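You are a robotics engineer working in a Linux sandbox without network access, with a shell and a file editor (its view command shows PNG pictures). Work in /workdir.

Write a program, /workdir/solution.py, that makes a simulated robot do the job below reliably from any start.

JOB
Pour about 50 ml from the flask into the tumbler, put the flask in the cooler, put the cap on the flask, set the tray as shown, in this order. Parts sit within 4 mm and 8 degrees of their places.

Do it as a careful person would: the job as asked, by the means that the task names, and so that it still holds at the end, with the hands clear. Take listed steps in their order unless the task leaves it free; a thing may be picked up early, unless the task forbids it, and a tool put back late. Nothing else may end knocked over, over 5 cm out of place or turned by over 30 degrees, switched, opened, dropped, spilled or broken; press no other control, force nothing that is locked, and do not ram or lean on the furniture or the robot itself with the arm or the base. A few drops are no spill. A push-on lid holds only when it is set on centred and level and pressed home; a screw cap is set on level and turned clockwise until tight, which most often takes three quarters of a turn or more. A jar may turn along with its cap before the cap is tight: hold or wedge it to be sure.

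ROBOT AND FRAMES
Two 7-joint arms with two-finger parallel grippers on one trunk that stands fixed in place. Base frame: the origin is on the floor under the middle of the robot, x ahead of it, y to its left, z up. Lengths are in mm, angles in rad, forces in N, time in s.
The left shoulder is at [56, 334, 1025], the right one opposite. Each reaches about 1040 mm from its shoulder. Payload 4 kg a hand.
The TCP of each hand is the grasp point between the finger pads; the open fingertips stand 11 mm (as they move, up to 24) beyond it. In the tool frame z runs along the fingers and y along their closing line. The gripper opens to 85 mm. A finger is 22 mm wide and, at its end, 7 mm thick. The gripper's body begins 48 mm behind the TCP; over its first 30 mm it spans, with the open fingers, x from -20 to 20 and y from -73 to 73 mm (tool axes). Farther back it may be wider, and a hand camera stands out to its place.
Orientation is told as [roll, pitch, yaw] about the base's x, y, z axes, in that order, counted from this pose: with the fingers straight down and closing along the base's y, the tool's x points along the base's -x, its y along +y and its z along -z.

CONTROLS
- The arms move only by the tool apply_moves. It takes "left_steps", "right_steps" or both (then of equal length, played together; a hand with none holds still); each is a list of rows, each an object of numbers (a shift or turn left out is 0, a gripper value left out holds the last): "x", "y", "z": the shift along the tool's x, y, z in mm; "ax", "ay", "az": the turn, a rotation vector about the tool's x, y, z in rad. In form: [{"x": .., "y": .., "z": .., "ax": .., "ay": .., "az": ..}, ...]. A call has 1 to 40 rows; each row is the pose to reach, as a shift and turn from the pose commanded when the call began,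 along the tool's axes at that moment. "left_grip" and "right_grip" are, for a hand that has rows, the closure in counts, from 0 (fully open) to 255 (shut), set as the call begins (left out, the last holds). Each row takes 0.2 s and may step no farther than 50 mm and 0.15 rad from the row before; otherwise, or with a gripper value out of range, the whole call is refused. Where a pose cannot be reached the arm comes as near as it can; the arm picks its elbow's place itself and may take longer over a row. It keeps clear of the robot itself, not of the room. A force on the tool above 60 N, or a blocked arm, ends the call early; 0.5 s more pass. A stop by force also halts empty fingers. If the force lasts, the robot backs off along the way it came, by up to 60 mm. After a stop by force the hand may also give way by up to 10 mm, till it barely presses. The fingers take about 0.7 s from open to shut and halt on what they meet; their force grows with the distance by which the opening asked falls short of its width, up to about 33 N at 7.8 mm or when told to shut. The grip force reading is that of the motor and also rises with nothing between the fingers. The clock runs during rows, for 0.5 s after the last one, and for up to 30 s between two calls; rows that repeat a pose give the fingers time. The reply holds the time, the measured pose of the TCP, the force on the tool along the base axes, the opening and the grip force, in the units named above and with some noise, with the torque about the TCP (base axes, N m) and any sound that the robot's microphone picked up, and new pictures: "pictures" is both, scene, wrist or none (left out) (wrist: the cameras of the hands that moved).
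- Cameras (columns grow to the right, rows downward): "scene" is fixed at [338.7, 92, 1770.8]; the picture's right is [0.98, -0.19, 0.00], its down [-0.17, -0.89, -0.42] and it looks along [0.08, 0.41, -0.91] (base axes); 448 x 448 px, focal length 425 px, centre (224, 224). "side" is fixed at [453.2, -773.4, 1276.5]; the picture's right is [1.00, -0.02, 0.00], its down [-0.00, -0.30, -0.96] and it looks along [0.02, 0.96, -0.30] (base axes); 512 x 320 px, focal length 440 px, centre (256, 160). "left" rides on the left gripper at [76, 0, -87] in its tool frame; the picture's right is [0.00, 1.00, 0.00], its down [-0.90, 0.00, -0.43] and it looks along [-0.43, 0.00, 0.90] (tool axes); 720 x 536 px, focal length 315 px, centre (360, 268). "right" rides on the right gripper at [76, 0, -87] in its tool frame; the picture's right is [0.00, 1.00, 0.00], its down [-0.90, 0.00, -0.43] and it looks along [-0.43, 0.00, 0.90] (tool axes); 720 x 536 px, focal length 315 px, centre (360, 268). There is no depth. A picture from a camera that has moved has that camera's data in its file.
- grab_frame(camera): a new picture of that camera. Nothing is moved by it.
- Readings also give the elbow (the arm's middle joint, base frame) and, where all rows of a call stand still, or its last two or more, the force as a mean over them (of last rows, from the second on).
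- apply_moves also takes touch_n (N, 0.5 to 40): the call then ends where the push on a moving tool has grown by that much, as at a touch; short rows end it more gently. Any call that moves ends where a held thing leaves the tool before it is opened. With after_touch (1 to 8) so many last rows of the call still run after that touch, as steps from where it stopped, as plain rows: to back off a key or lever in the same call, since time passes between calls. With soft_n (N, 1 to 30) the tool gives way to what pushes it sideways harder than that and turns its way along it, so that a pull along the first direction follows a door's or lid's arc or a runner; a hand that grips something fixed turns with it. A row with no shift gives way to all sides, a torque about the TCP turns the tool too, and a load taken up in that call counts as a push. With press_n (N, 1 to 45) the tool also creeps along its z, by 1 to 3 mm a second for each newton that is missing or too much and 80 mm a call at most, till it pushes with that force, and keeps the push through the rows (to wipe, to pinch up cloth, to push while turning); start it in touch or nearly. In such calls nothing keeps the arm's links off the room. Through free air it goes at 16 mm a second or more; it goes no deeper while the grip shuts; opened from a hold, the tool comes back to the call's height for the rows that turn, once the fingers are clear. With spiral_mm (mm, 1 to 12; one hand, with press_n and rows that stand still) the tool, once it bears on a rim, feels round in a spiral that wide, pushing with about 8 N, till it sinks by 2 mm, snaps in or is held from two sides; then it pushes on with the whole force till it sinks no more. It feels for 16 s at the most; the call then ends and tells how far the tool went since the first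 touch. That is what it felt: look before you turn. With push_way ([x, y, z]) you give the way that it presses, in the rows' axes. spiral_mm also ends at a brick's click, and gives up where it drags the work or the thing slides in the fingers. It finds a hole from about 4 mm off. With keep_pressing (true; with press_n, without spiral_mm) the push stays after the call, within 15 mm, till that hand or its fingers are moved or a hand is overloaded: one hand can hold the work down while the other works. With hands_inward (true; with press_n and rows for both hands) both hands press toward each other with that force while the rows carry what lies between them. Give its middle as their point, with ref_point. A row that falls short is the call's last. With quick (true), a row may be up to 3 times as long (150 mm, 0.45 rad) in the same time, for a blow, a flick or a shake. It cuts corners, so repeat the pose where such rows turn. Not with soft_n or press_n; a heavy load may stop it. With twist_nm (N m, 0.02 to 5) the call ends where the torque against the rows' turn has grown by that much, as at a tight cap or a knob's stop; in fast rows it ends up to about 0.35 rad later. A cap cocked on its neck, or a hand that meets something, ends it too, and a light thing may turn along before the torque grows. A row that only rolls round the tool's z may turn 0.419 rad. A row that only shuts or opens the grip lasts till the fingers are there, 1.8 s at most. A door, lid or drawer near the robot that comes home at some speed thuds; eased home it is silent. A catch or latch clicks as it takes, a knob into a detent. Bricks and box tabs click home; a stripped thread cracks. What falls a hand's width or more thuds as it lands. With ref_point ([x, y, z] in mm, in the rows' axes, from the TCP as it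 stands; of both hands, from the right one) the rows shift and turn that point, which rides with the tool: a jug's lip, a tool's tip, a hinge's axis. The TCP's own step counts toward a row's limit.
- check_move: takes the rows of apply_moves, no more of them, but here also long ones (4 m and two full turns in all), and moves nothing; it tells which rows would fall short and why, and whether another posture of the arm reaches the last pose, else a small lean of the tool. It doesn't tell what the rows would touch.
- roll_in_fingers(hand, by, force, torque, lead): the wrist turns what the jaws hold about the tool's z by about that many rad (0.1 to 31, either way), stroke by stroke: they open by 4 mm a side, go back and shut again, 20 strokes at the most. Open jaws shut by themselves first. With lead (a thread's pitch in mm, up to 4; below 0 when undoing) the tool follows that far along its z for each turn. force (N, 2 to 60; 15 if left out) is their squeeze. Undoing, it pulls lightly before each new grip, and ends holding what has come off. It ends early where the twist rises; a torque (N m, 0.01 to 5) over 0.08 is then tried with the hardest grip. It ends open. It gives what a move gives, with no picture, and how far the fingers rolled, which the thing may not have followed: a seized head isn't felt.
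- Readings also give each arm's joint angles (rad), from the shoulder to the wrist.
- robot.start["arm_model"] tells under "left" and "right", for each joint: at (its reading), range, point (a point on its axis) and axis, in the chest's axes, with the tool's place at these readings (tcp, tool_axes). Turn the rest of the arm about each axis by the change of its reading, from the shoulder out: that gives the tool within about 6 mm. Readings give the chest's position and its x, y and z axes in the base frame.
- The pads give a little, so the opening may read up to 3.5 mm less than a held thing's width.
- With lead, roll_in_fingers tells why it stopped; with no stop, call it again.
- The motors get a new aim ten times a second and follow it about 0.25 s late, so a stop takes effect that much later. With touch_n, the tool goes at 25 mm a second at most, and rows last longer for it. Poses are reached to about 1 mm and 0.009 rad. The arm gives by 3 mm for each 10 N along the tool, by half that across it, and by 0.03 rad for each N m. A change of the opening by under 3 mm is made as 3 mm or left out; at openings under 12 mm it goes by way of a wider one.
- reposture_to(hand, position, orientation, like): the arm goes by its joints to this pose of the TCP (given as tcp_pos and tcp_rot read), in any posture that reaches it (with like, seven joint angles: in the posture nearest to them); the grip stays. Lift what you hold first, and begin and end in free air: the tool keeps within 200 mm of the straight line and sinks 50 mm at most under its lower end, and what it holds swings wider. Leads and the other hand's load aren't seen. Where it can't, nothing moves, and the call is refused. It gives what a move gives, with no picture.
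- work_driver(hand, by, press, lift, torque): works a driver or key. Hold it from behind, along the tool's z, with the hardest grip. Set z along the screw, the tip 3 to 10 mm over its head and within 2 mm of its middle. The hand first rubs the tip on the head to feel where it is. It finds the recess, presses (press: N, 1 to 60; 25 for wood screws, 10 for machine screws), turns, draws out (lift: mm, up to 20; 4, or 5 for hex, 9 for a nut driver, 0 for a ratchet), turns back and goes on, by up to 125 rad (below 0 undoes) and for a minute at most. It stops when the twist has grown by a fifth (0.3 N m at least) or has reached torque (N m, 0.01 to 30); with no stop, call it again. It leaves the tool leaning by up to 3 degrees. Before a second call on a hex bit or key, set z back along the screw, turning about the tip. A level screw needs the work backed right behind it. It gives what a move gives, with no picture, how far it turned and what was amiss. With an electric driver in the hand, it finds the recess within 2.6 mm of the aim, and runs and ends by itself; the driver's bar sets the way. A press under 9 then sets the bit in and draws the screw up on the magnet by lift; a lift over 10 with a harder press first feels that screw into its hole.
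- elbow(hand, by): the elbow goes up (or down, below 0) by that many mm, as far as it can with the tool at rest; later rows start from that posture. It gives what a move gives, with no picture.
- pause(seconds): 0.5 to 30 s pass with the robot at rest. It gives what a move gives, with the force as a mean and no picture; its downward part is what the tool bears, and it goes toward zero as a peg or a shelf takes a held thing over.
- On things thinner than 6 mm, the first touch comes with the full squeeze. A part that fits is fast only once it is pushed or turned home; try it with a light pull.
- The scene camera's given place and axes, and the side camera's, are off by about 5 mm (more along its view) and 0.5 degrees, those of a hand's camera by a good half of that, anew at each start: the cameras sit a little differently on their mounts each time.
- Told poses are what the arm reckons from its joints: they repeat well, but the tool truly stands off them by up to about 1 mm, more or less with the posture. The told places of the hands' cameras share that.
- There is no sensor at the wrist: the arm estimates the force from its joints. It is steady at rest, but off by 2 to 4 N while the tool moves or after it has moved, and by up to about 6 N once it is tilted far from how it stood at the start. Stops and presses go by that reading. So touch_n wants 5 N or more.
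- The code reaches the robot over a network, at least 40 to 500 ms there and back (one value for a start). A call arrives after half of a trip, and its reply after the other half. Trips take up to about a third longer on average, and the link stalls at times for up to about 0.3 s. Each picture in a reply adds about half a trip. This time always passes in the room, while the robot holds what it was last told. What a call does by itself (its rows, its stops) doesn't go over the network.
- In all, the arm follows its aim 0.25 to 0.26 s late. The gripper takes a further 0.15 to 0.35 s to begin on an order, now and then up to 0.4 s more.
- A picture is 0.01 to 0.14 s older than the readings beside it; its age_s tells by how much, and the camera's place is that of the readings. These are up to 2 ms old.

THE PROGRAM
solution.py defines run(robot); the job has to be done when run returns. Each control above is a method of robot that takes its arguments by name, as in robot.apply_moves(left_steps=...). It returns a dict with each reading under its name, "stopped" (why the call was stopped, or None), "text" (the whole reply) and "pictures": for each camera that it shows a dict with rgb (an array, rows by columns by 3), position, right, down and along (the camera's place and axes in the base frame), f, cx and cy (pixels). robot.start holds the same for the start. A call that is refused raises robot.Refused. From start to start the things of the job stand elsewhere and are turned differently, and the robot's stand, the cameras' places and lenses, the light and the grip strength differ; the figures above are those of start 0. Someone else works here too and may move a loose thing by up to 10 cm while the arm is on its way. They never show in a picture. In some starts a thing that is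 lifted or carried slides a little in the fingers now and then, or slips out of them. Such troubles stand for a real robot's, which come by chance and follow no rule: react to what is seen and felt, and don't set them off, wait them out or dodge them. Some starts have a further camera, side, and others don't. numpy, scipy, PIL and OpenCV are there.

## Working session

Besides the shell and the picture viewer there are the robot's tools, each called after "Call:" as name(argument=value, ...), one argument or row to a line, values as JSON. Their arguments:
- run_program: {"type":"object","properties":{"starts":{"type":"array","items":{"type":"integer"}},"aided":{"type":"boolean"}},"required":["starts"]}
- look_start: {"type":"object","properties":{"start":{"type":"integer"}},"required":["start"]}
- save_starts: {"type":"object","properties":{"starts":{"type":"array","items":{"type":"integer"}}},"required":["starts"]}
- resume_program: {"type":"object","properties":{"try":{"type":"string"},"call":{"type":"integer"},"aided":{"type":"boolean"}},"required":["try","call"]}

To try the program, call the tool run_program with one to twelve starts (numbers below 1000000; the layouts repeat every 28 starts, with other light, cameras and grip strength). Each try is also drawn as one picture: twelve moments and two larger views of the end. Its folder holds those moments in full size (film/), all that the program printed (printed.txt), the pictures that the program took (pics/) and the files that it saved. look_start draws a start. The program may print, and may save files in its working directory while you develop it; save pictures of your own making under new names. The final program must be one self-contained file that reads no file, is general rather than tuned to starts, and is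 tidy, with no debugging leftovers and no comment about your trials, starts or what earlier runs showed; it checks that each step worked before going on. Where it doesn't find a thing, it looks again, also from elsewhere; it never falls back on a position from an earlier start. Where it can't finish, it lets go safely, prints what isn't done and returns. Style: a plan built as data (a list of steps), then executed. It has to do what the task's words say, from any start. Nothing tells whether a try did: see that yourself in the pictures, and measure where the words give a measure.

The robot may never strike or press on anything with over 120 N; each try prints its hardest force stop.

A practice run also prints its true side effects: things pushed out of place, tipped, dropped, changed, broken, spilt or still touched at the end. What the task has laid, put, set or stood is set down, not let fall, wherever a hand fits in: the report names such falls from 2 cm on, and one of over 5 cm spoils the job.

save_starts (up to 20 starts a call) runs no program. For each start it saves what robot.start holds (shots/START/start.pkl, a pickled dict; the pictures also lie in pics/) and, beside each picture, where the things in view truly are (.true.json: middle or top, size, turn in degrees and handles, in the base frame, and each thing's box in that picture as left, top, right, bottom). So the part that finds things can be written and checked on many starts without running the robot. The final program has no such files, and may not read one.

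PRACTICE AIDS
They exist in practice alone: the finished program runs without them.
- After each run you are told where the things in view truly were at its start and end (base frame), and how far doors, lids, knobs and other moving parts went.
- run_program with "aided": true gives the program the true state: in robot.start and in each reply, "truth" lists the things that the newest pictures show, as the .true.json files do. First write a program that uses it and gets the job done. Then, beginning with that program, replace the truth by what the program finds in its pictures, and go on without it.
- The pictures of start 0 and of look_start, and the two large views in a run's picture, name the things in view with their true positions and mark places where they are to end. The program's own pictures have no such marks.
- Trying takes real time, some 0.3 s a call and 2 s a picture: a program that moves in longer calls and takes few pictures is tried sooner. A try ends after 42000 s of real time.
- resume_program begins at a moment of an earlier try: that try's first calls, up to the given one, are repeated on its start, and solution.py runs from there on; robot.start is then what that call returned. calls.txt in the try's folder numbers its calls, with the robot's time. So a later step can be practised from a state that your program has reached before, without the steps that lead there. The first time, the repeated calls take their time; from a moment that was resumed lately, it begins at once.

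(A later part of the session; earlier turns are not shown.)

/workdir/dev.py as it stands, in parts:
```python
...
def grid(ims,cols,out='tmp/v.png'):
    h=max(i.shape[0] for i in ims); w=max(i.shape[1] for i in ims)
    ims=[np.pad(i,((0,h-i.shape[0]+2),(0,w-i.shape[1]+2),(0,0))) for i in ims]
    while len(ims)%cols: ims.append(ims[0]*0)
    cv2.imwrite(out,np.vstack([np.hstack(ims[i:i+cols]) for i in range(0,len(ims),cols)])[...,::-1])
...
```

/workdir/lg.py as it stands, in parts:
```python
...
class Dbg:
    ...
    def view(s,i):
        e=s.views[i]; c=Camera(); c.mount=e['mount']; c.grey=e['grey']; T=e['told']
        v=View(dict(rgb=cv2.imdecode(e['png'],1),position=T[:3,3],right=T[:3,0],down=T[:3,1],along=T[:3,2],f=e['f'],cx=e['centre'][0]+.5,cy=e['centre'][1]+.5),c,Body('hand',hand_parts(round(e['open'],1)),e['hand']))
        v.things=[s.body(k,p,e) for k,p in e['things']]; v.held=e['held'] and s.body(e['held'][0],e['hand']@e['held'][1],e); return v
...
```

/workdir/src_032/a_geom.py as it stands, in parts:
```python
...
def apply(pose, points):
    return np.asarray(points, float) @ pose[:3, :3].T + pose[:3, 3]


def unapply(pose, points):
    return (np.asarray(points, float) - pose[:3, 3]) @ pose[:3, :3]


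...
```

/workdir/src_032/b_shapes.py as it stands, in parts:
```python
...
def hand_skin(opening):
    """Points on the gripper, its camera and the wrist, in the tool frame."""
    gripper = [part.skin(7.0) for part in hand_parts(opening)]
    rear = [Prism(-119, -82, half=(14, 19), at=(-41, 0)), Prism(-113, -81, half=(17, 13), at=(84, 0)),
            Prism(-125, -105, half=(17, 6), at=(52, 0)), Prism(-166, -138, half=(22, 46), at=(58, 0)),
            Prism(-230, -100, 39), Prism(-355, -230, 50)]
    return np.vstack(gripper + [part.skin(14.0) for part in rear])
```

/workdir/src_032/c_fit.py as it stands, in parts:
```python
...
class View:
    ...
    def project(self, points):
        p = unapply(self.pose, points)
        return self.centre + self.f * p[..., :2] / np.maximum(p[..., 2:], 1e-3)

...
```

View /workdir/tmp/v.png

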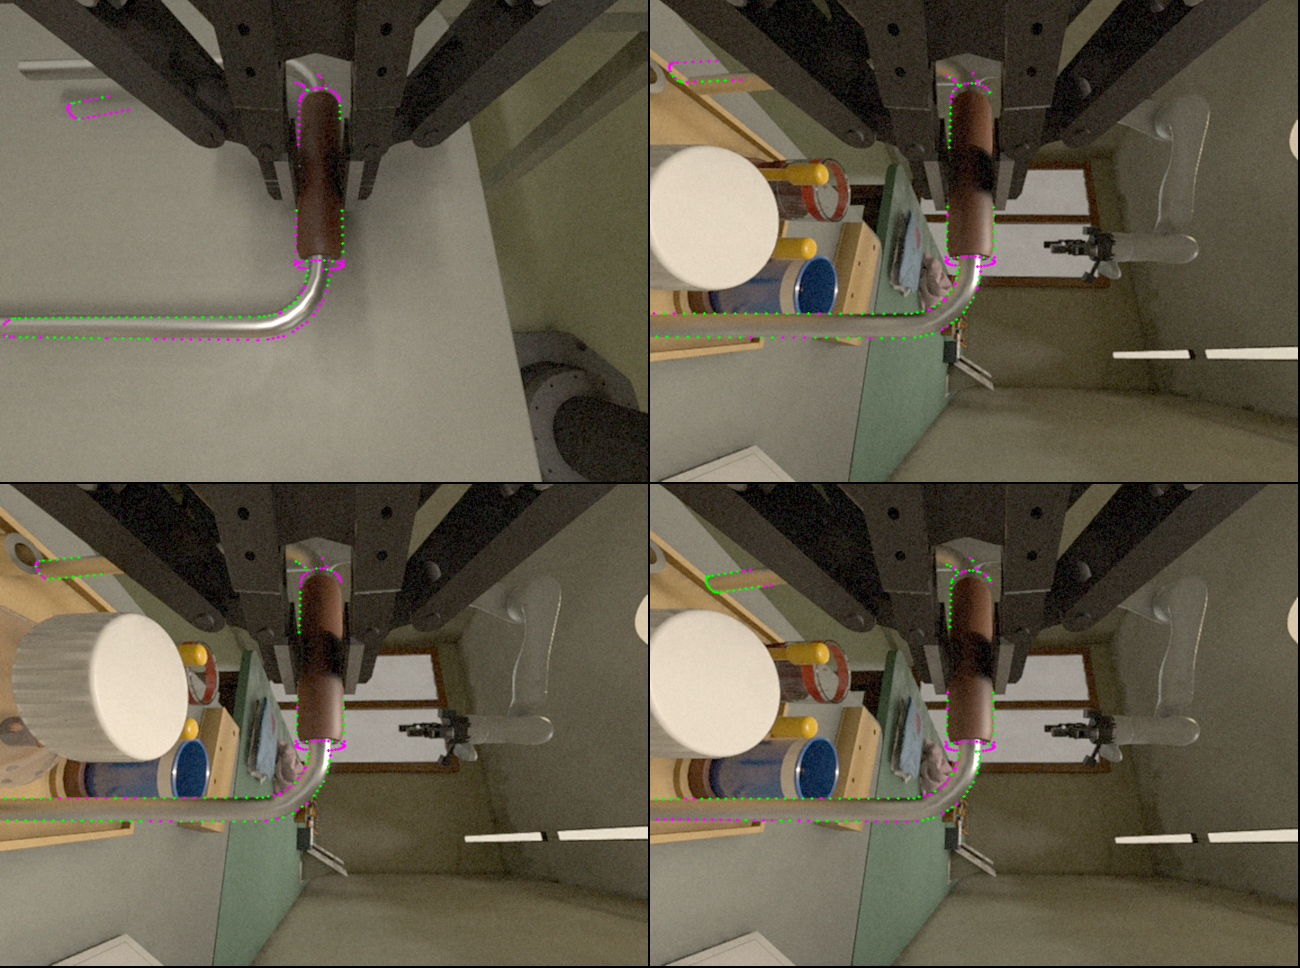

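```bash
cd /workdir && python - <<'E'
from lg import *
D=Dbg('036_start12')
for e in D.log[648:657]: print(e['n'],bool(e['extra'].get('stopped')),[(t['centre'],t['yaw'],t['tilt']) for t in e['truth'] or () if 'carry' in t['name']])
D=Dbg('036_start14'); T=D.views[-1]['table']; P=D.log[579]['pose']; ims=[]
S=apply(P,hand_skin(30)); S=S[unapply(T,S)[:,1]>170]; print(unapply(T,S).min(0),unapply(T,S).max(0))
tgt=apply(T,(280,215,100))
idx=sorted((i for i in range(len(D.views)) if (i<12 or i>128)),key=lambda i:np.abs(D.view(i).project(tgt)-(360,330)).max())[:14:2]
for i in idx[:6]:
    v=D.view(i); im=enh(v.rgb).copy()
    for p in v.project(S): cv2.circle(im,tuple(map(int,p)),1,(255,0,0),-1)
    for p in v.project(apply(T,[(x,225,z) for x in range(200,461,10) for z in(0,100,200)])): cv2.circle(im,tuple(map(int,np.clip(p,-999,1999))),1,(0,255,255),-1)
    im=cv2.resize(im,None,fx=.6,fy=.6,interpolation=cv2.INTER_AREA)[::-1,::-1].copy(); cv2.putText(im,str(i),(5,20),0,.7,(255,255,0),2); ims.append(im)
grid(ims,3)
E
```

```text
648 False [([648.0, -24.0, 872.0], 96.0, 6)]
649 False [([646.0, -24.0, 873.0], 96.0, 6)]
650 True [([647.0, -25.0, 836.0], 96.0, 7)]
651 False [([647.0, -25.0, 836.0], 96.0, 7)]
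652 False [([646.0, -36.0, 834.0], 96.0, 14)]
653 False [([643.0, -58.0, 841.0], 98.0, 26)]
654 False [([643.0, -58.0, 844.0], 96.0, 24)]
655 False [([643.0, -58.0, 844.0], 96.0, 24)]
656 False [([613.0, -61.0, 905.0], 97.0, 24)]
[213.16 170.08  47.16] [291.03 206.35 230.87]
```

View /workdir/tmp/v.png

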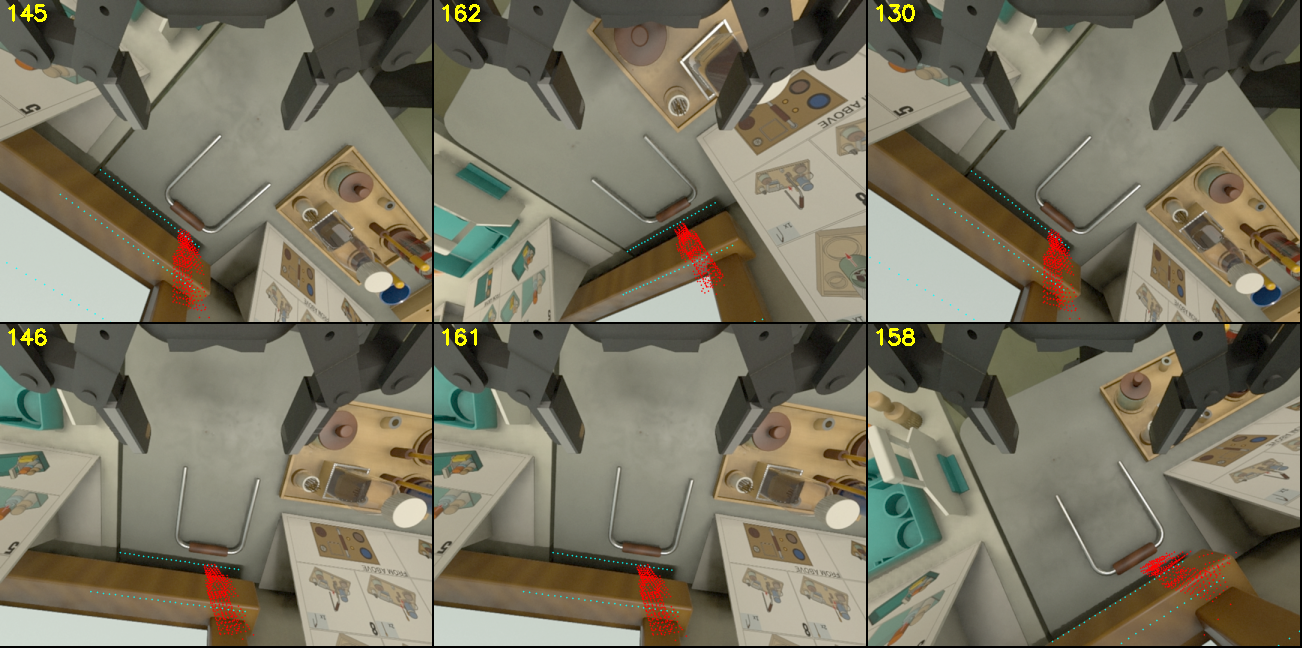

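```bash
cd /workdir; ls; wc -l src/*.py; diff <(cat src/*.py) final_032.py | head -300
```

```text
an.py
ba.py
ba2.py
ba3.py
br.py
c1.py
c10.py
c2.py
c3.py
c4.py
c5.py
c6.py
c7.py
c8.py
c9.py
caps.py
capv.py
capv2.py
capv3.py
col1.py
coll.py
crop.py
cu.py
cupv.py
d1.py
d2.py
d3.py
d4.py
d5.py
d6.py
d7.py
d8.py
d9.py
dev.py
dips.py
dips2.py
dp.py
dr.py
dv.py
ed.py
ev.py
ex1.py
ex2.py
ex3.py
fake.py
fe.py
ff.py
fh.py
final_023.py
final_028.py
final_030.py
final_032.py
fl1.py
fl10.py
fl11.py
fl12.py
fl13.py
fl14.py
fl15.py
fl2.py
fl3.py
fl4.py
fl5.py
fl6.py
fl7.py
fl8.py
fl9.py
fs.py
ft.py
fv.py
gg.py
gg2.py
gg3.py
gg4.py
gm.py
h262.py
h262b.py
h35.py
hc.py
hv1.py
ins.py
jl.py
jl2.py
kq.py
lg.py
lib0.py
meas.py
mont.py
mv.py
o2.py
off.py
p1.py
p2.py
p3.py
p4.py
p5.py
pg.py
pics
pr.py
pv.py
ring.py
rs.py
runs
sh.py
sheet.py
shots
sl.py
solution.py
src
src_012
src_014
src_015
src_016
src_017
src_018
src_020
src_021
src_026
src_028
src_030
src_032
st.py
start0
t1.py
t2.py
t52.py
t_dbg.py
t_drop.py
t_drop2.py
t_flip.py
t_flip2.py
t_leg.py
t_look.py
t_move.py
t_perch.py
t_pour.py
t_prec.py
t_res.py
t_run.py
t_say.py
t_survey.py
tf.py
tmp
tr.py
truth.py
uw.py
vw.py
wh.py
wh2.py
wr.py
wt.py
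   246 src/a_geom.py
   109 src/b_shapes.py
   242 src/c_fit.py
   279 src/d_find.py
   306 src/e_motion.py
   285 src/f_scene.py
   460 src/g_job.py
   159 src/h_pour.py
    61 src/z_plan.py
  2147 total
858c858
<     def tried(pose, tilt=0.1, rise=4.0):
---
>     def tried(pose, tilt=0.1):
861c861
<             body, backing = fit(body, views, (4, 4, rise, tilt, tilt, 0.1), others, pivot=body.middle, reach=reach)
---
>             body, backing = fit(body, views, (4, 4, 4, tilt, tilt, 0.1), others, pivot=body.middle, reach=reach)
871,873d870
<     if kind == "handle":
<         bar = upright(*apply(body.pose, (0, 0, 165))[:2], TABLE + 10.3, np.arctan2(body.pose[1, 2], body.pose[0, 2]))
<         choices.append(tried(bar @ frame(rot=(0, np.arccos((10.3 - 4.7) / 165), 0)) @ frame((0, 0, -165)), 0.0, 0.0))
1491,1498d1487
< class Pinch(NamedTuple):
<     """A place on a thing, above and beside its foot, where it is that wide and runs along that axis of its own."""
<     height: float
<     width: float
<     aside: float = 0.0
<     axis: int = 2
< 
< 
1502c1491
<     One that lies on its side is held by one of its pinches.
---
>     One that lies on its side is held by one of its pinches, each a height and a width.
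1514,1515d1502
< BAR_PINCHES = tuple(Pinch(165, 20.6, aside, 1) for aside in (0, -28, 28))
< LEG_PINCHES = tuple(Pinch(height, 9.4, aside) for height in (115, 60) for aside in (-LEG, LEG))
1517,1518c1504,1505
<          "cap": Grip(36.8, 4.0, (Pinch(11, 36.8), Pinch(6, 36.8))),
<          "saucer": Grip(57.4, 7.0, (Pinch(12, 57.4), Pinch(5, 57.4))),
---
>          "cap": Grip(36.8, 4.0, ((11, 36.8), (6, 36.8))),
>          "saucer": Grip(57.4, 7.0, ((12, 57.4), (5, 57.4))),
1521,1525c1508,1512
<          "pot": Grip(57.0, 14.0, (Pinch(26, 57.0),)),
<          "lid": Grip(17.2, 15.0, (Pinch(25, 17.2), Pinch(10, 57.2))),
<          "picks": Grip(27.0, 20.0, (Pinch(30, 27.0),)),
<          "stirrer": Grip(12.2, 87.0, (Pinch(97, 12.2), Pinch(72, 6.5), Pinch(55, 6.5)), hover=65.0),
<          "handle": Grip(20.6, 154.0, BAR_PINCHES + LEG_PINCHES, (0.0, 0.2, 0.35), (-0.3, 0.3), 2)}
---
>          "pot": Grip(57.0, 14.0, ((26, 57.0),)),
>          "lid": Grip(17.2, 15.0, ((25, 17.2), (10, 57.2))),
>          "picks": Grip(27.0, 20.0, ((30, 27.0),)),
>          "stirrer": Grip(12.2, 87.0, ((97, 12.2), (72, 6.5), (55, 6.5)), hover=65.0),
>          "handle": Grip(20.6, 154.0, ((165, 20.6),), (0.0, 0.2, 0.35), (-0.3, 0.3), 2)}
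1566,1580c1553,1561
<     for pinch in grip.pinches if tilt > 0.3 else ():
<         spot, axis = apply(body.pose, (0, pinch.aside, pinch.height)), body.pose[:3, pinch.axis]
<         along = np.arctan2(axis[1], axis[0])
<         sides = [[along], [along + np.pi]] if axis[2] > -0.98 else [headings(body.kind, body.pose)]
<         odd = abs(pinch.width - grip.width) / 10 + abs(pinch.aside) / 50
<         for inset, lean, roll, side in itertools.product((9, 6, 3.5, 2.2), np.arange(-5, 6) * 0.17, (0, 0.2, -0.2),
<                                                          sides):
<             back = frame((np.sign(lean) * (11 - inset), 0, inset - fingertip(pinch.width)))
<             yield (odd + (9 - inset) / 6 + abs(roll), pinch.width,
<                    [turned(hand_pose(spot, heading, lean), axis * roll, spot) @ back for heading in side])
< 
< 
< def by_leg(held):
<     """Whether this is the handle, held by a leg: that serves to lay it elsewhere, but not to seat it."""
<     return held.kind == "handle" and held.span < GRIPS["handle"].width
---
>     axis = body.pose[:3, 1 if body.kind == "handle" else 2]
>     along = np.arctan2(axis[1], axis[0])
>     sides = [[along], [along + np.pi]] if axis[2] > -0.98 else [headings(body.kind, body.pose)]
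>     for (height, width), inset, lean, roll, side in itertools.product(
>             grip.pinches if tilt > 0.3 else (), (9, 6, 3.5, 2.2), np.arange(-5, 6) * 0.17, (0, 0.2, -0.2), sides):
>         pinch = apply(body.pose, (0, 0, height))
>         back = frame((np.sign(lean) * (11 - inset), 0, inset - fingertip(width)))
>         yield ((9 - inset) / 6 + abs(roll) + abs(width - grip.width) / 10, width,
>                [turned(hand_pose(pinch, heading, lean), axis * roll, pinch) @ back for heading in side])
1586,1592c1567,1570
<     held = Body(body.kind, body.parts, pose, width)
<     if not by_leg(held):
<         pinch = apply(pose, (0, 0, GRIPS[body.kind].tip + 11))
<         if body.kind == "handle":
<             pose = turned(pose, np.cross(pose[:3, 1], unit(pose[:3, 1] * (1, 0, 1))), pinch)
<         held.pose = shifted(pose, (0, -pinch[1], 0))
<     return held
---
>     pinch = apply(pose, (0, 0, GRIPS[body.kind].tip + 11))
>     if body.kind == "handle":
>         pose = turned(pose, np.cross(pose[:3, 1], unit(pose[:3, 1] * (1, 0, 1))), pinch)
>     return Body(body.kind, body.parts, shifted(pose, (0, -pinch[1], 0)), width)
1631,1632d1608
<         if by_leg(held):
<             return np.inf, None
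1650,1651c1626,1627
<                     options += [[hand_pose(spot - foot + UP * up, heading, lean) for up in (1, 60)] for spot in spots]
<             cost, poses = self.cheapest(arm, options, arm.bulk(held.span + 8, held), self.obstacles(*without), spots)
---
>                     options += [[hand_pose(spot - foot + UP * up, heading, lean) for up in (0, 60)] for spot in spots]
>             cost, poses = self.cheapest(arm, options, arm.bulk(held.span + 8), self.obstacles(*without), spots)
1800,1801c1776
<         disc = Body("room", [Prism(0, 10, np.ptp(body.skin(), axis=0).max() / 2)], upright(*body.middle))
<         spots = np.array([spot[:3, 3] for _, spot in sorted(self.free_spots(disc), key=first)[:24:4]])
---
>         spots = np.array([spot[:3, 3] for _, spot in sorted(self.free_spots(body), key=first)[:24:4]])
```

```bash
cd /workdir; cat src/a_geom.py src/b_shapes.py
```

```text
import contextlib
import functools
import itertools
import operator
from typing import NamedTuple

import cv2
import numpy as np
from scipy.spatial.transform import Rotation

# ---------------------------------------------------------------- geometry

TABLE = 740.0
UP = np.array([0.0, 0.0, 1.0])
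first, second = operator.itemgetter(0), operator.itemgetter(1)


def unit(v):
    return v / (np.linalg.norm(v, axis=-1, keepdims=True) + 1e-12)


def wrap(angle):
    return (angle + np.pi) % (2 * np.pi) - np.pi


def frame(pos=(0, 0, 0), rot=(0, 0, 0)):
    """A 4 x 4 pose from a position and a rotation vector or matrix."""
    pose = np.eye(4)
    rot = np.asarray(rot, float)
    pose[:3, :3] = rot if rot.ndim == 2 else cv2.Rodrigues(rot)[0]
    pose[:3, 3] = pos
    return pose


def upright(x, y, z, yaw=0.0):
    return frame((x, y, z), (0, 0, yaw))


def inverse(pose):
    return np.linalg.inv(pose)


def apply(pose, points):
    return np.asarray(points, float) @ pose[:3, :3].T + pose[:3, 3]


def unapply(pose, points):
    return (np.asarray(points, float) - pose[:3, 3]) @ pose[:3, :3]


def shifted(pose, by):
    return frame(by) @ pose


def raised(pose, height):
    return shifted(pose, UP * height)


def turned(pose, rotvec, pivot):
    return frame(pivot, rotvec) @ frame(-np.asarray(pivot)) @ pose


def rotvec_of(matrix):
    return Rotation.from_matrix(matrix[:3, :3]).as_rotvec()


def yaw_of(pose):
    return np.arctan2(pose[1, 0], pose[0, 0])


def tilt_of(pose):
    return np.arccos(np.clip(pose[2, 2], -1, 1))


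def gap(a, b):
    return np.linalg.norm(a[:3, 3] - b[:3, 3])


class Prism:
    """A rounded rectangle (half sides `half`, corner radius `r`) drawn out from z0 to z1.

    With no sides it is a cylinder or cone, with no radius a box, with a `wall` hollow.
    `edges` names the lines that show in a picture: t top, i inner top, f inner foot,
    b bottom, s sides. In capitals they show only where a dark wall meets a bright level face.
    d is the rim of a dark top. They show only to an eye that is off the axis by an angle within `seen`.
    """

    def __init__(self, z0, z1, r=0.0, r_top=None, half=(0, 0), wall=None, at=(0, 0), rot=(0, 0, 0),
                 lift=0.0, edges="tbs", clear=False, seen=(0, 4)):
        self.z0, self.z1, self.r = z0, z1, r
        self.slope = 0.0 if r_top is None else (r_top - r) / (z1 - z0)
        self.half = np.array(half, float)
        self.wall, self.edges, self.clear, self.seen = wall, edges, clear, seen
        self.pose = frame((*at, lift), rot)
        self.middle = apply(self.pose, (0, 0, (z0 + z1) / 2))
        self.reach = np.hypot(np.hypot(*half) + max(r, r_top or 0), (z1 - z0) / 2)
        self.core, self.normal = self._contour()

    def _contour(self):
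        core, normal = [], []
        signs = np.array([(1, 1), (-1, 1), (-1, -1), (1, -1), (1, 1)])
        for k in range(4):
            a, b = signs[k] * self.half, signs[k + 1] * self.half
            count = int(np.ceil(self.r ** 0.5 * 2.5))
            for t in (np.arange(count) + 0.5) / max(count, 1):
                core.append(a)
                normal.append((k + t) * np.pi / 2)
            count = int(np.linalg.norm(b - a) ** 0.7 * 0.9)
            for t in (np.arange(count) + 0.5) / max(count, 1):
                core.append(a + t * (b - a))
                normal.append((k + 1) * np.pi / 2)
        normal = np.array(normal)
        return np.c_[core, np.zeros(len(core))], np.c_[np.cos(normal), np.sin(normal), 0 * normal]

    def radius(self, z):
        return self.r + self.slope * (z - self.z0)

    def ring(self, z, inset=0.0):
        return self.core + self.normal * (self.radius(z) - inset) + UP * z

    def outside(self, p):
        qx, qy = np.abs(p[..., 0]) - self.half[0], np.abs(p[..., 1]) - self.half[1]
        flat = np.hypot(np.maximum(qx, 0), np.maximum(qy, 0)) + np.minimum(np.maximum(qx, qy), 0)
        return flat - self.radius(np.clip(p[..., 2], self.z0, self.z1))

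    def distance(self, points):
        """Signed distance of points (in the owner's frame) from the solid."""
        p = unapply(self.pose, points)
        side = self.outside(p)
        if self.wall:
            side = np.maximum(side, -side - self.wall)
        end = np.maximum(self.z0 - p[..., 2], p[..., 2] - self.z1)
        return np.hypot(np.maximum(side, 0), np.maximum(end, 0)) + np.minimum(np.maximum(side, end), 0)

    def hides(self, points, eye, margin):
        """Which points the solid, grown by margin, hides from the eye."""
        p = unapply(self.pose, points)
        d = unapply(self.pose, eye) - p
        dz = np.where(np.abs(d[:, 2]) < 1e-6, 1e-6, d[:, 2])
        ta, tb = (self.z0 - margin - p[:, 2]) / dz, (self.z1 + margin - p[:, 2]) / dz
        t0, t1 = np.maximum(np.minimum(ta, tb), 0), np.minimum(np.maximum(ta, tb), 1)
        flat = np.hypot(d[:, 0], d[:, 1]) + 1e-9
        nearest = -(p[:, 0] * d[:, 0] + p[:, 1] * d[:, 1]) / flat ** 2
        span = (np.hypot(*self.half) + margin + 1) / flat
        lo, hi = np.clip(nearest - span, t0, t1), np.clip(nearest + span, t0, t1)
        t = np.c_[t0, t1, lo[:, None] + (hi - lo)[:, None] * np.linspace(0, 1, 9 if self.half.any() else 3)]
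        side = self.outside(p[:, None] + t[..., None] * d[:, None])
        hit = (t1 > t0) & (side.min(1) < margin)
        return hit & (side.max(1) > -self.wall - margin) if self.wall else hit

    def lines(self, eye):
        """Rows of (point, tangent, way to the brighter side or 0) on the lines seen from the eye."""
        eye = unapply(self.pose, eye)
        if not self.seen[0] <= np.arctan2(np.hypot(*eye[:2]), eye[2] - self.z1) <= self.seen[1]:
            return np.zeros((0, 9))
        along = np.cross(UP, self.normal)
        out = []
        for code in self.edges.replace("s", ""):
            inner, top = code in "iIfF", code in "tTiId"
            p = self.ring(self.z1 if top else self.z0, self.wall if inner else 0)
            outward = -self.normal if inner else self.normal
            facing = ((outward - UP * self.slope) * unit(eye - p)).sum(1)
            if code.isupper():
                keep, bright = facing > 0.12, -outward if top else outward
            else:
                open_end = eye[2] > self.z1 if top else eye[2] < self.z0
                keep, bright = (facing > 0) | open_end | self.clear, outward * (code == "d")
            out.append(np.c_[p, along, bright][keep])
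        if "s" in self.edges:
            count = max(2, int((self.z1 - self.z0) ** 0.7))
            z = self.z0 + (np.arange(count) + 0.5) / count * (self.z1 - self.z0)
            for corner in {(sx * self.half[0], sy * self.half[1]) for sx in (1, -1) for sy in (1, -1)}:
                d = eye[:2] - corner
                cosine = self.radius(eye[2]) / np.linalg.norm(d)
                for sign in (1, -1) if abs(cosine) < 0.98 else ():
                    angle = np.arctan2(d[1], d[0]) + sign * np.arccos(cosine)
                    n = np.array([np.cos(angle), np.sin(angle), 0])
                    if (n[:2] * corner >= 0).all():
                        p = np.array([*corner, 0]) + n * self.radius(z)[:, None] + UP * z[:, None]
                        out.append(np.c_[p, 0 * p + unit(UP + n * self.slope), 0 * p])
        rows = np.vstack(out + [np.zeros((0, 9))])
        rot = self.pose[:3, :3].T
        return np.c_[apply(self.pose, rows[:, :3]), rows[:, 3:6] @ rot, rows[:, 6:] @ rot]

    def skin(self, spacing):
        """Points spread over the outer wall."""
        ring = np.arange(0, len(self.core), max(1, int(spacing / 3)))
        heights = np.linspace(self.z0, self.z1, int((self.z1 - self.z0) / spacing) + 2)
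        return apply(self.pose, np.vstack([self.ring(z)[ring] for z in heights]))


class Body:
    """A rigid thing made of prisms, where it is, and, if it is held, its width between the fingers."""

    def __init__(self, kind, parts, pose, span=0.0):
        self.kind, self.parts, self.pose, self.span = kind, parts, pose, span

    @property
    def pos(self):
        return self.pose[:3, 3]

    @property
    def height(self):
        return self.skin()[:, 2].max()

    @property
    def middle(self):
        return apply(self.pose, (0, 0, self.height / 2))

    def at(self, pose):
        return Body(self.kind, self.parts, pose)

    def distance(self, points, within=30.0):
        """Distance of each point from the body, capped at `within`."""
        p = unapply(self.pose, points)
        out = np.full(p.shape[:-1], within)
        for part in self.parts:
            near = ((p - part.middle) ** 2).sum(-1) < (part.reach + within) ** 2
            if near.any():
                out[near] = np.minimum(out[near], part.distance(p[near]))
        return out

    def hides(self, points, eye, margin):
        p, eye = unapply(self.pose, points), unapply(self.pose, eye)
        ray = unit(p - eye)
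        hidden = np.zeros(len(p), bool)
        for part in self.parts:
            to = part.middle - eye
            near = (to @ to - (ray @ to) ** 2 < (part.reach + 3) ** 2) & ~hidden
            if not part.clear and near.any():
                hidden[near] = part.hides(p[near], eye, margin)
        return hidden

    def lines(self, eye, others=()):
        """The body's lines in the base frame, without what it or the others hide."""
        local_eye = unapply(self.pose, eye)
        rows = np.vstack([part.lines(local_eye) for part in self.parts])
        rot = self.pose[:3, :3].T
        rows = np.c_[apply(self.pose, rows[:, :3]), rows[:, 3:6] @ rot, rows[:, 6:] @ rot]
        rows = rows[~self.hides(rows[:, :3], eye, -0.25)]
        for other in others:
            rows = rows[~other.hides(rows[:, :3], eye, 1.5)]
        return rows

    def skin(self, spacing=9.0):
        return np.vstack([part.skin(spacing) for part in self.parts])


# ---------------------------------------------------------------- the things and the hand

FLOOR = 8.0
SEATS = {"near saucer": (-98.0, -41.0), "far saucer": (-98.0, 41.0), "pot": (100.0, -40.0),
         "picks": (115.0, 48.0), "cooler": (52.0, 40.0), "near tube": (-37.0, -24.0),
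         "far tube": (-37.0, 24.0), "handle": (0.0, 0.0)}
LEG = 68.0


def tray_parts():
    parts = [Prism(0, FLOOR, half=(145, 90), edges=""),
             Prism(FLOOR, 17, half=(145, 90), wall=5, edges="tIF"),
             Prism(FLOOR, 40, half=(31, 31), wall=3, at=SEATS["cooler"], edges="t"),
             Prism(FLOOR, 20, 17.7, wall=3.4, at=SEATS["picks"], edges="TIFB")]
    parts += [Prism(FLOOR, 13, 34.4, wall=4.5, at=SEATS[seat], edges="TIFB")
              for seat in ("near saucer", "far saucer", "pot")]
    parts += [Prism(FLOOR, 36, 8.85, wall=4.95, at=SEATS[seat], edges="tisb") for seat in ("near tube", "far tube")]
    parts += [Prism(FLOOR, 26, 9.95, wall=4.5, at=(0, y), edges="ti") for y in (-LEG, LEG)]
    return parts


def rod(a, b, r=0.0, **shape):
    """A prism from a to b, which differ in y and z only."""
    a, b = np.array(a, float), np.array(b, float)
    return Prism(0, np.linalg.norm(b - a), r, at=a[:2], lift=a[2],
                 rot=(np.arctan2(a[1] - b[1], b[2] - a[2]), 0, 0), **shape)


def handle_parts():
    parts = [rod((0, -42, 165), (0, 42, 165), 10.3)]
    for side in (1, -1):
        bend = [(0, side * (44 + 24 * np.cos(a)), 141 + 24 * np.sin(a)) for a in np.linspace(0, np.pi / 2, 5)]
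        parts.append(Prism(0, 141, 4.7, at=(0, side * LEG), edges="sb"))
        parts += [rod(a, b, 4.7, edges="s") for a, b in zip(bend, bend[1:])]
    return parts


SHAPES = {
    "tray": tray_parts(),
    "neighbours": [Prism(0, 50, half=(150, 300), at=(-650, 0)), Prism(0, 140, half=(150, 300), at=(640, 0)),
                   Prism(0, 280, half=(150, 120), at=(640, 180)), Prism(0, 900, half=(800, 50), at=(0, 305))],
    "unexplored": [Prism(0, 185, half=(700, 400)), Prism(0, 280, half=(700, 150), at=(0, 340))]
    + [Prism(0, 280, half=(150, 150), at=(x, 200)) for x in (-610, 610)],
    "table": [Prism(-20, 0, 30, half=(430, 195), edges="t")],
    "leaflet": [rod((0, 0.5, 0.5), (0, 134, 264.5), half=(210, 0.5)),
                Prism(0, 240, half=(208, 32), at=(0, 160), edges=""),
                Prism(0, 120, half=(208, 32), at=(0, 96), edges="")],
    "flask": [Prism(0, 90, 9, half=(16, 16), edges="", clear=True), Prism(90, 116, 27, 14, edges="", clear=True),
              Prism(116, 138, 14, edges="", clear=True), Prism(115, 116, 13.9, edges="d", clear=True, seen=(0, 0.25)),
              Prism(87, 88, 9, half=(16, 16), edges="t", clear=True, seen=(0, 0.25))],
    "juice": [Prism(-1, 0, 7.5, half=(16, 16), edges="d", clear=True)],
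    "saucer": [Prism(0, 12, 28.7, edges="bs"), Prism(12, 15.6, 28.7, wall=3.3, edges="tI")],
    "cup": [Prism(0, 57.1, 22.7, 27, edges=""), Prism(57.1, 67.7, 27, wall=2.1, edges="tib")],
    "tumbler": [Prism(0, 57, 22.6, 26.2, edges="", clear=True),
                Prism(57.3, 65.6, 26.5, wall=0.3, edges="tb", clear=True),
                Prism(65.6, 68.3, 26.7, wall=1.7, edges="ti", clear=True)],
    "pot": [Prism(0, 36, 28.5, wall=3.1, edges="tisb")],
    "lid": [Prism(0, 6.5, 25, edges=""), Prism(6.5, 11.4, 28.6), Prism(11.4, 19, 5.8, edges="s"),
            Prism(19, 30, 8.6, edges="ts")],
    "picks": [Prism(1.2, 39.4, 13.5, wall=2.5, edges="tisb"), Prism(0, 36, 11.5, edges=""), Prism(36, 58, 8, edges="")],
    "cap": [Prism(0, 16.5, 18.4, wall=2.7, edges="tbsf"), Prism(14, 16.5, 18.4, edges="")],
    "stirrer": [Prism(0, 88, 3.25, edges="sb"), Prism(88, 106.4, 6.1)],
    "handle": handle_parts(),
    "bar": [Prism(-42, 42, 10.3)],
    "block": [Prism(0, 32, half=(38, 85))],
}
FLASK_RIMS = [Prism(0, 90.5, 12.5, half=(12.5, 12.5)), Prism(0, 118.5, 14), Prism(0, 138.3, 14)]


def make(kind, pose):
    return Body(kind, SHAPES[kind], pose)


def filled_flask(pose, level):
    """The glass hardly shows: the flask is known by its neck from above, and else by the top of its juice."""
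    juice = Prism(level - 1, level, 7.5, half=(16, 16), edges="d", clear=True, seen=(0.25, 4))
    return Body("flask", SHAPES["flask"] + [juice], pose)


def fingertip(opening):
    """How far the fingertips stand beyond the TCP."""
    return 11 + 57 * (np.sqrt(1 - (opening / 114 - 0.1045) ** 2) - 0.767)


@functools.cache
def hand_parts(opening):
    """The gripper as its own camera sees it, in the tool frame."""
    tip, y = fingertip(opening), opening / 2
    parts = [Prism(-100, -47, half=(9, 22), edges=""), Prism(-100, -68, half=(15, 42), edges="")]
    for side in (1, -1):
        parts += [Prism(tip - 37.5, tip, half=(11, 3.5), at=(0, side * (y + 3.5))),
                  Prism(tip - 38, tip - 6, half=(9, 3.5), at=(0, side * (y + 10.5)), edges=""),
                  Prism(tip - 51, tip - 36, half=(14, 14), at=(0, side * (y + 16)), edges=""),
                  rod((0, side * (y + 24), tip - 44), (0, side * (54 + y * 0.27), -70 - y * 0.45),
                      half=(14, 7), edges=""),
                  rod((0, side * (y + 7), tip - 40), (0, side * 13, -84), half=(19.5, 7), edges="")]
    return parts


@functools.cache
def hand_skin(opening):
    """Points on the gripper, its camera and the wrist, in the tool frame."""
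    gripper = [part.skin(7.0) for part in hand_parts(opening)]
    rear = [Prism(-119, -82, half=(14, 19), at=(-41, 0)), Prism(-113, -81, half=(17, 13), at=(84, 0)),
            Prism(-125, -105, half=(17, 6), at=(52, 0)), Prism(-166, -138, half=(22, 46), at=(58, 0)),
            Prism(-230, -100, 39), Prism(-355, -230, 50)]
    return np.vstack(gripper + [part.skin(14.0) for part in rear])
```

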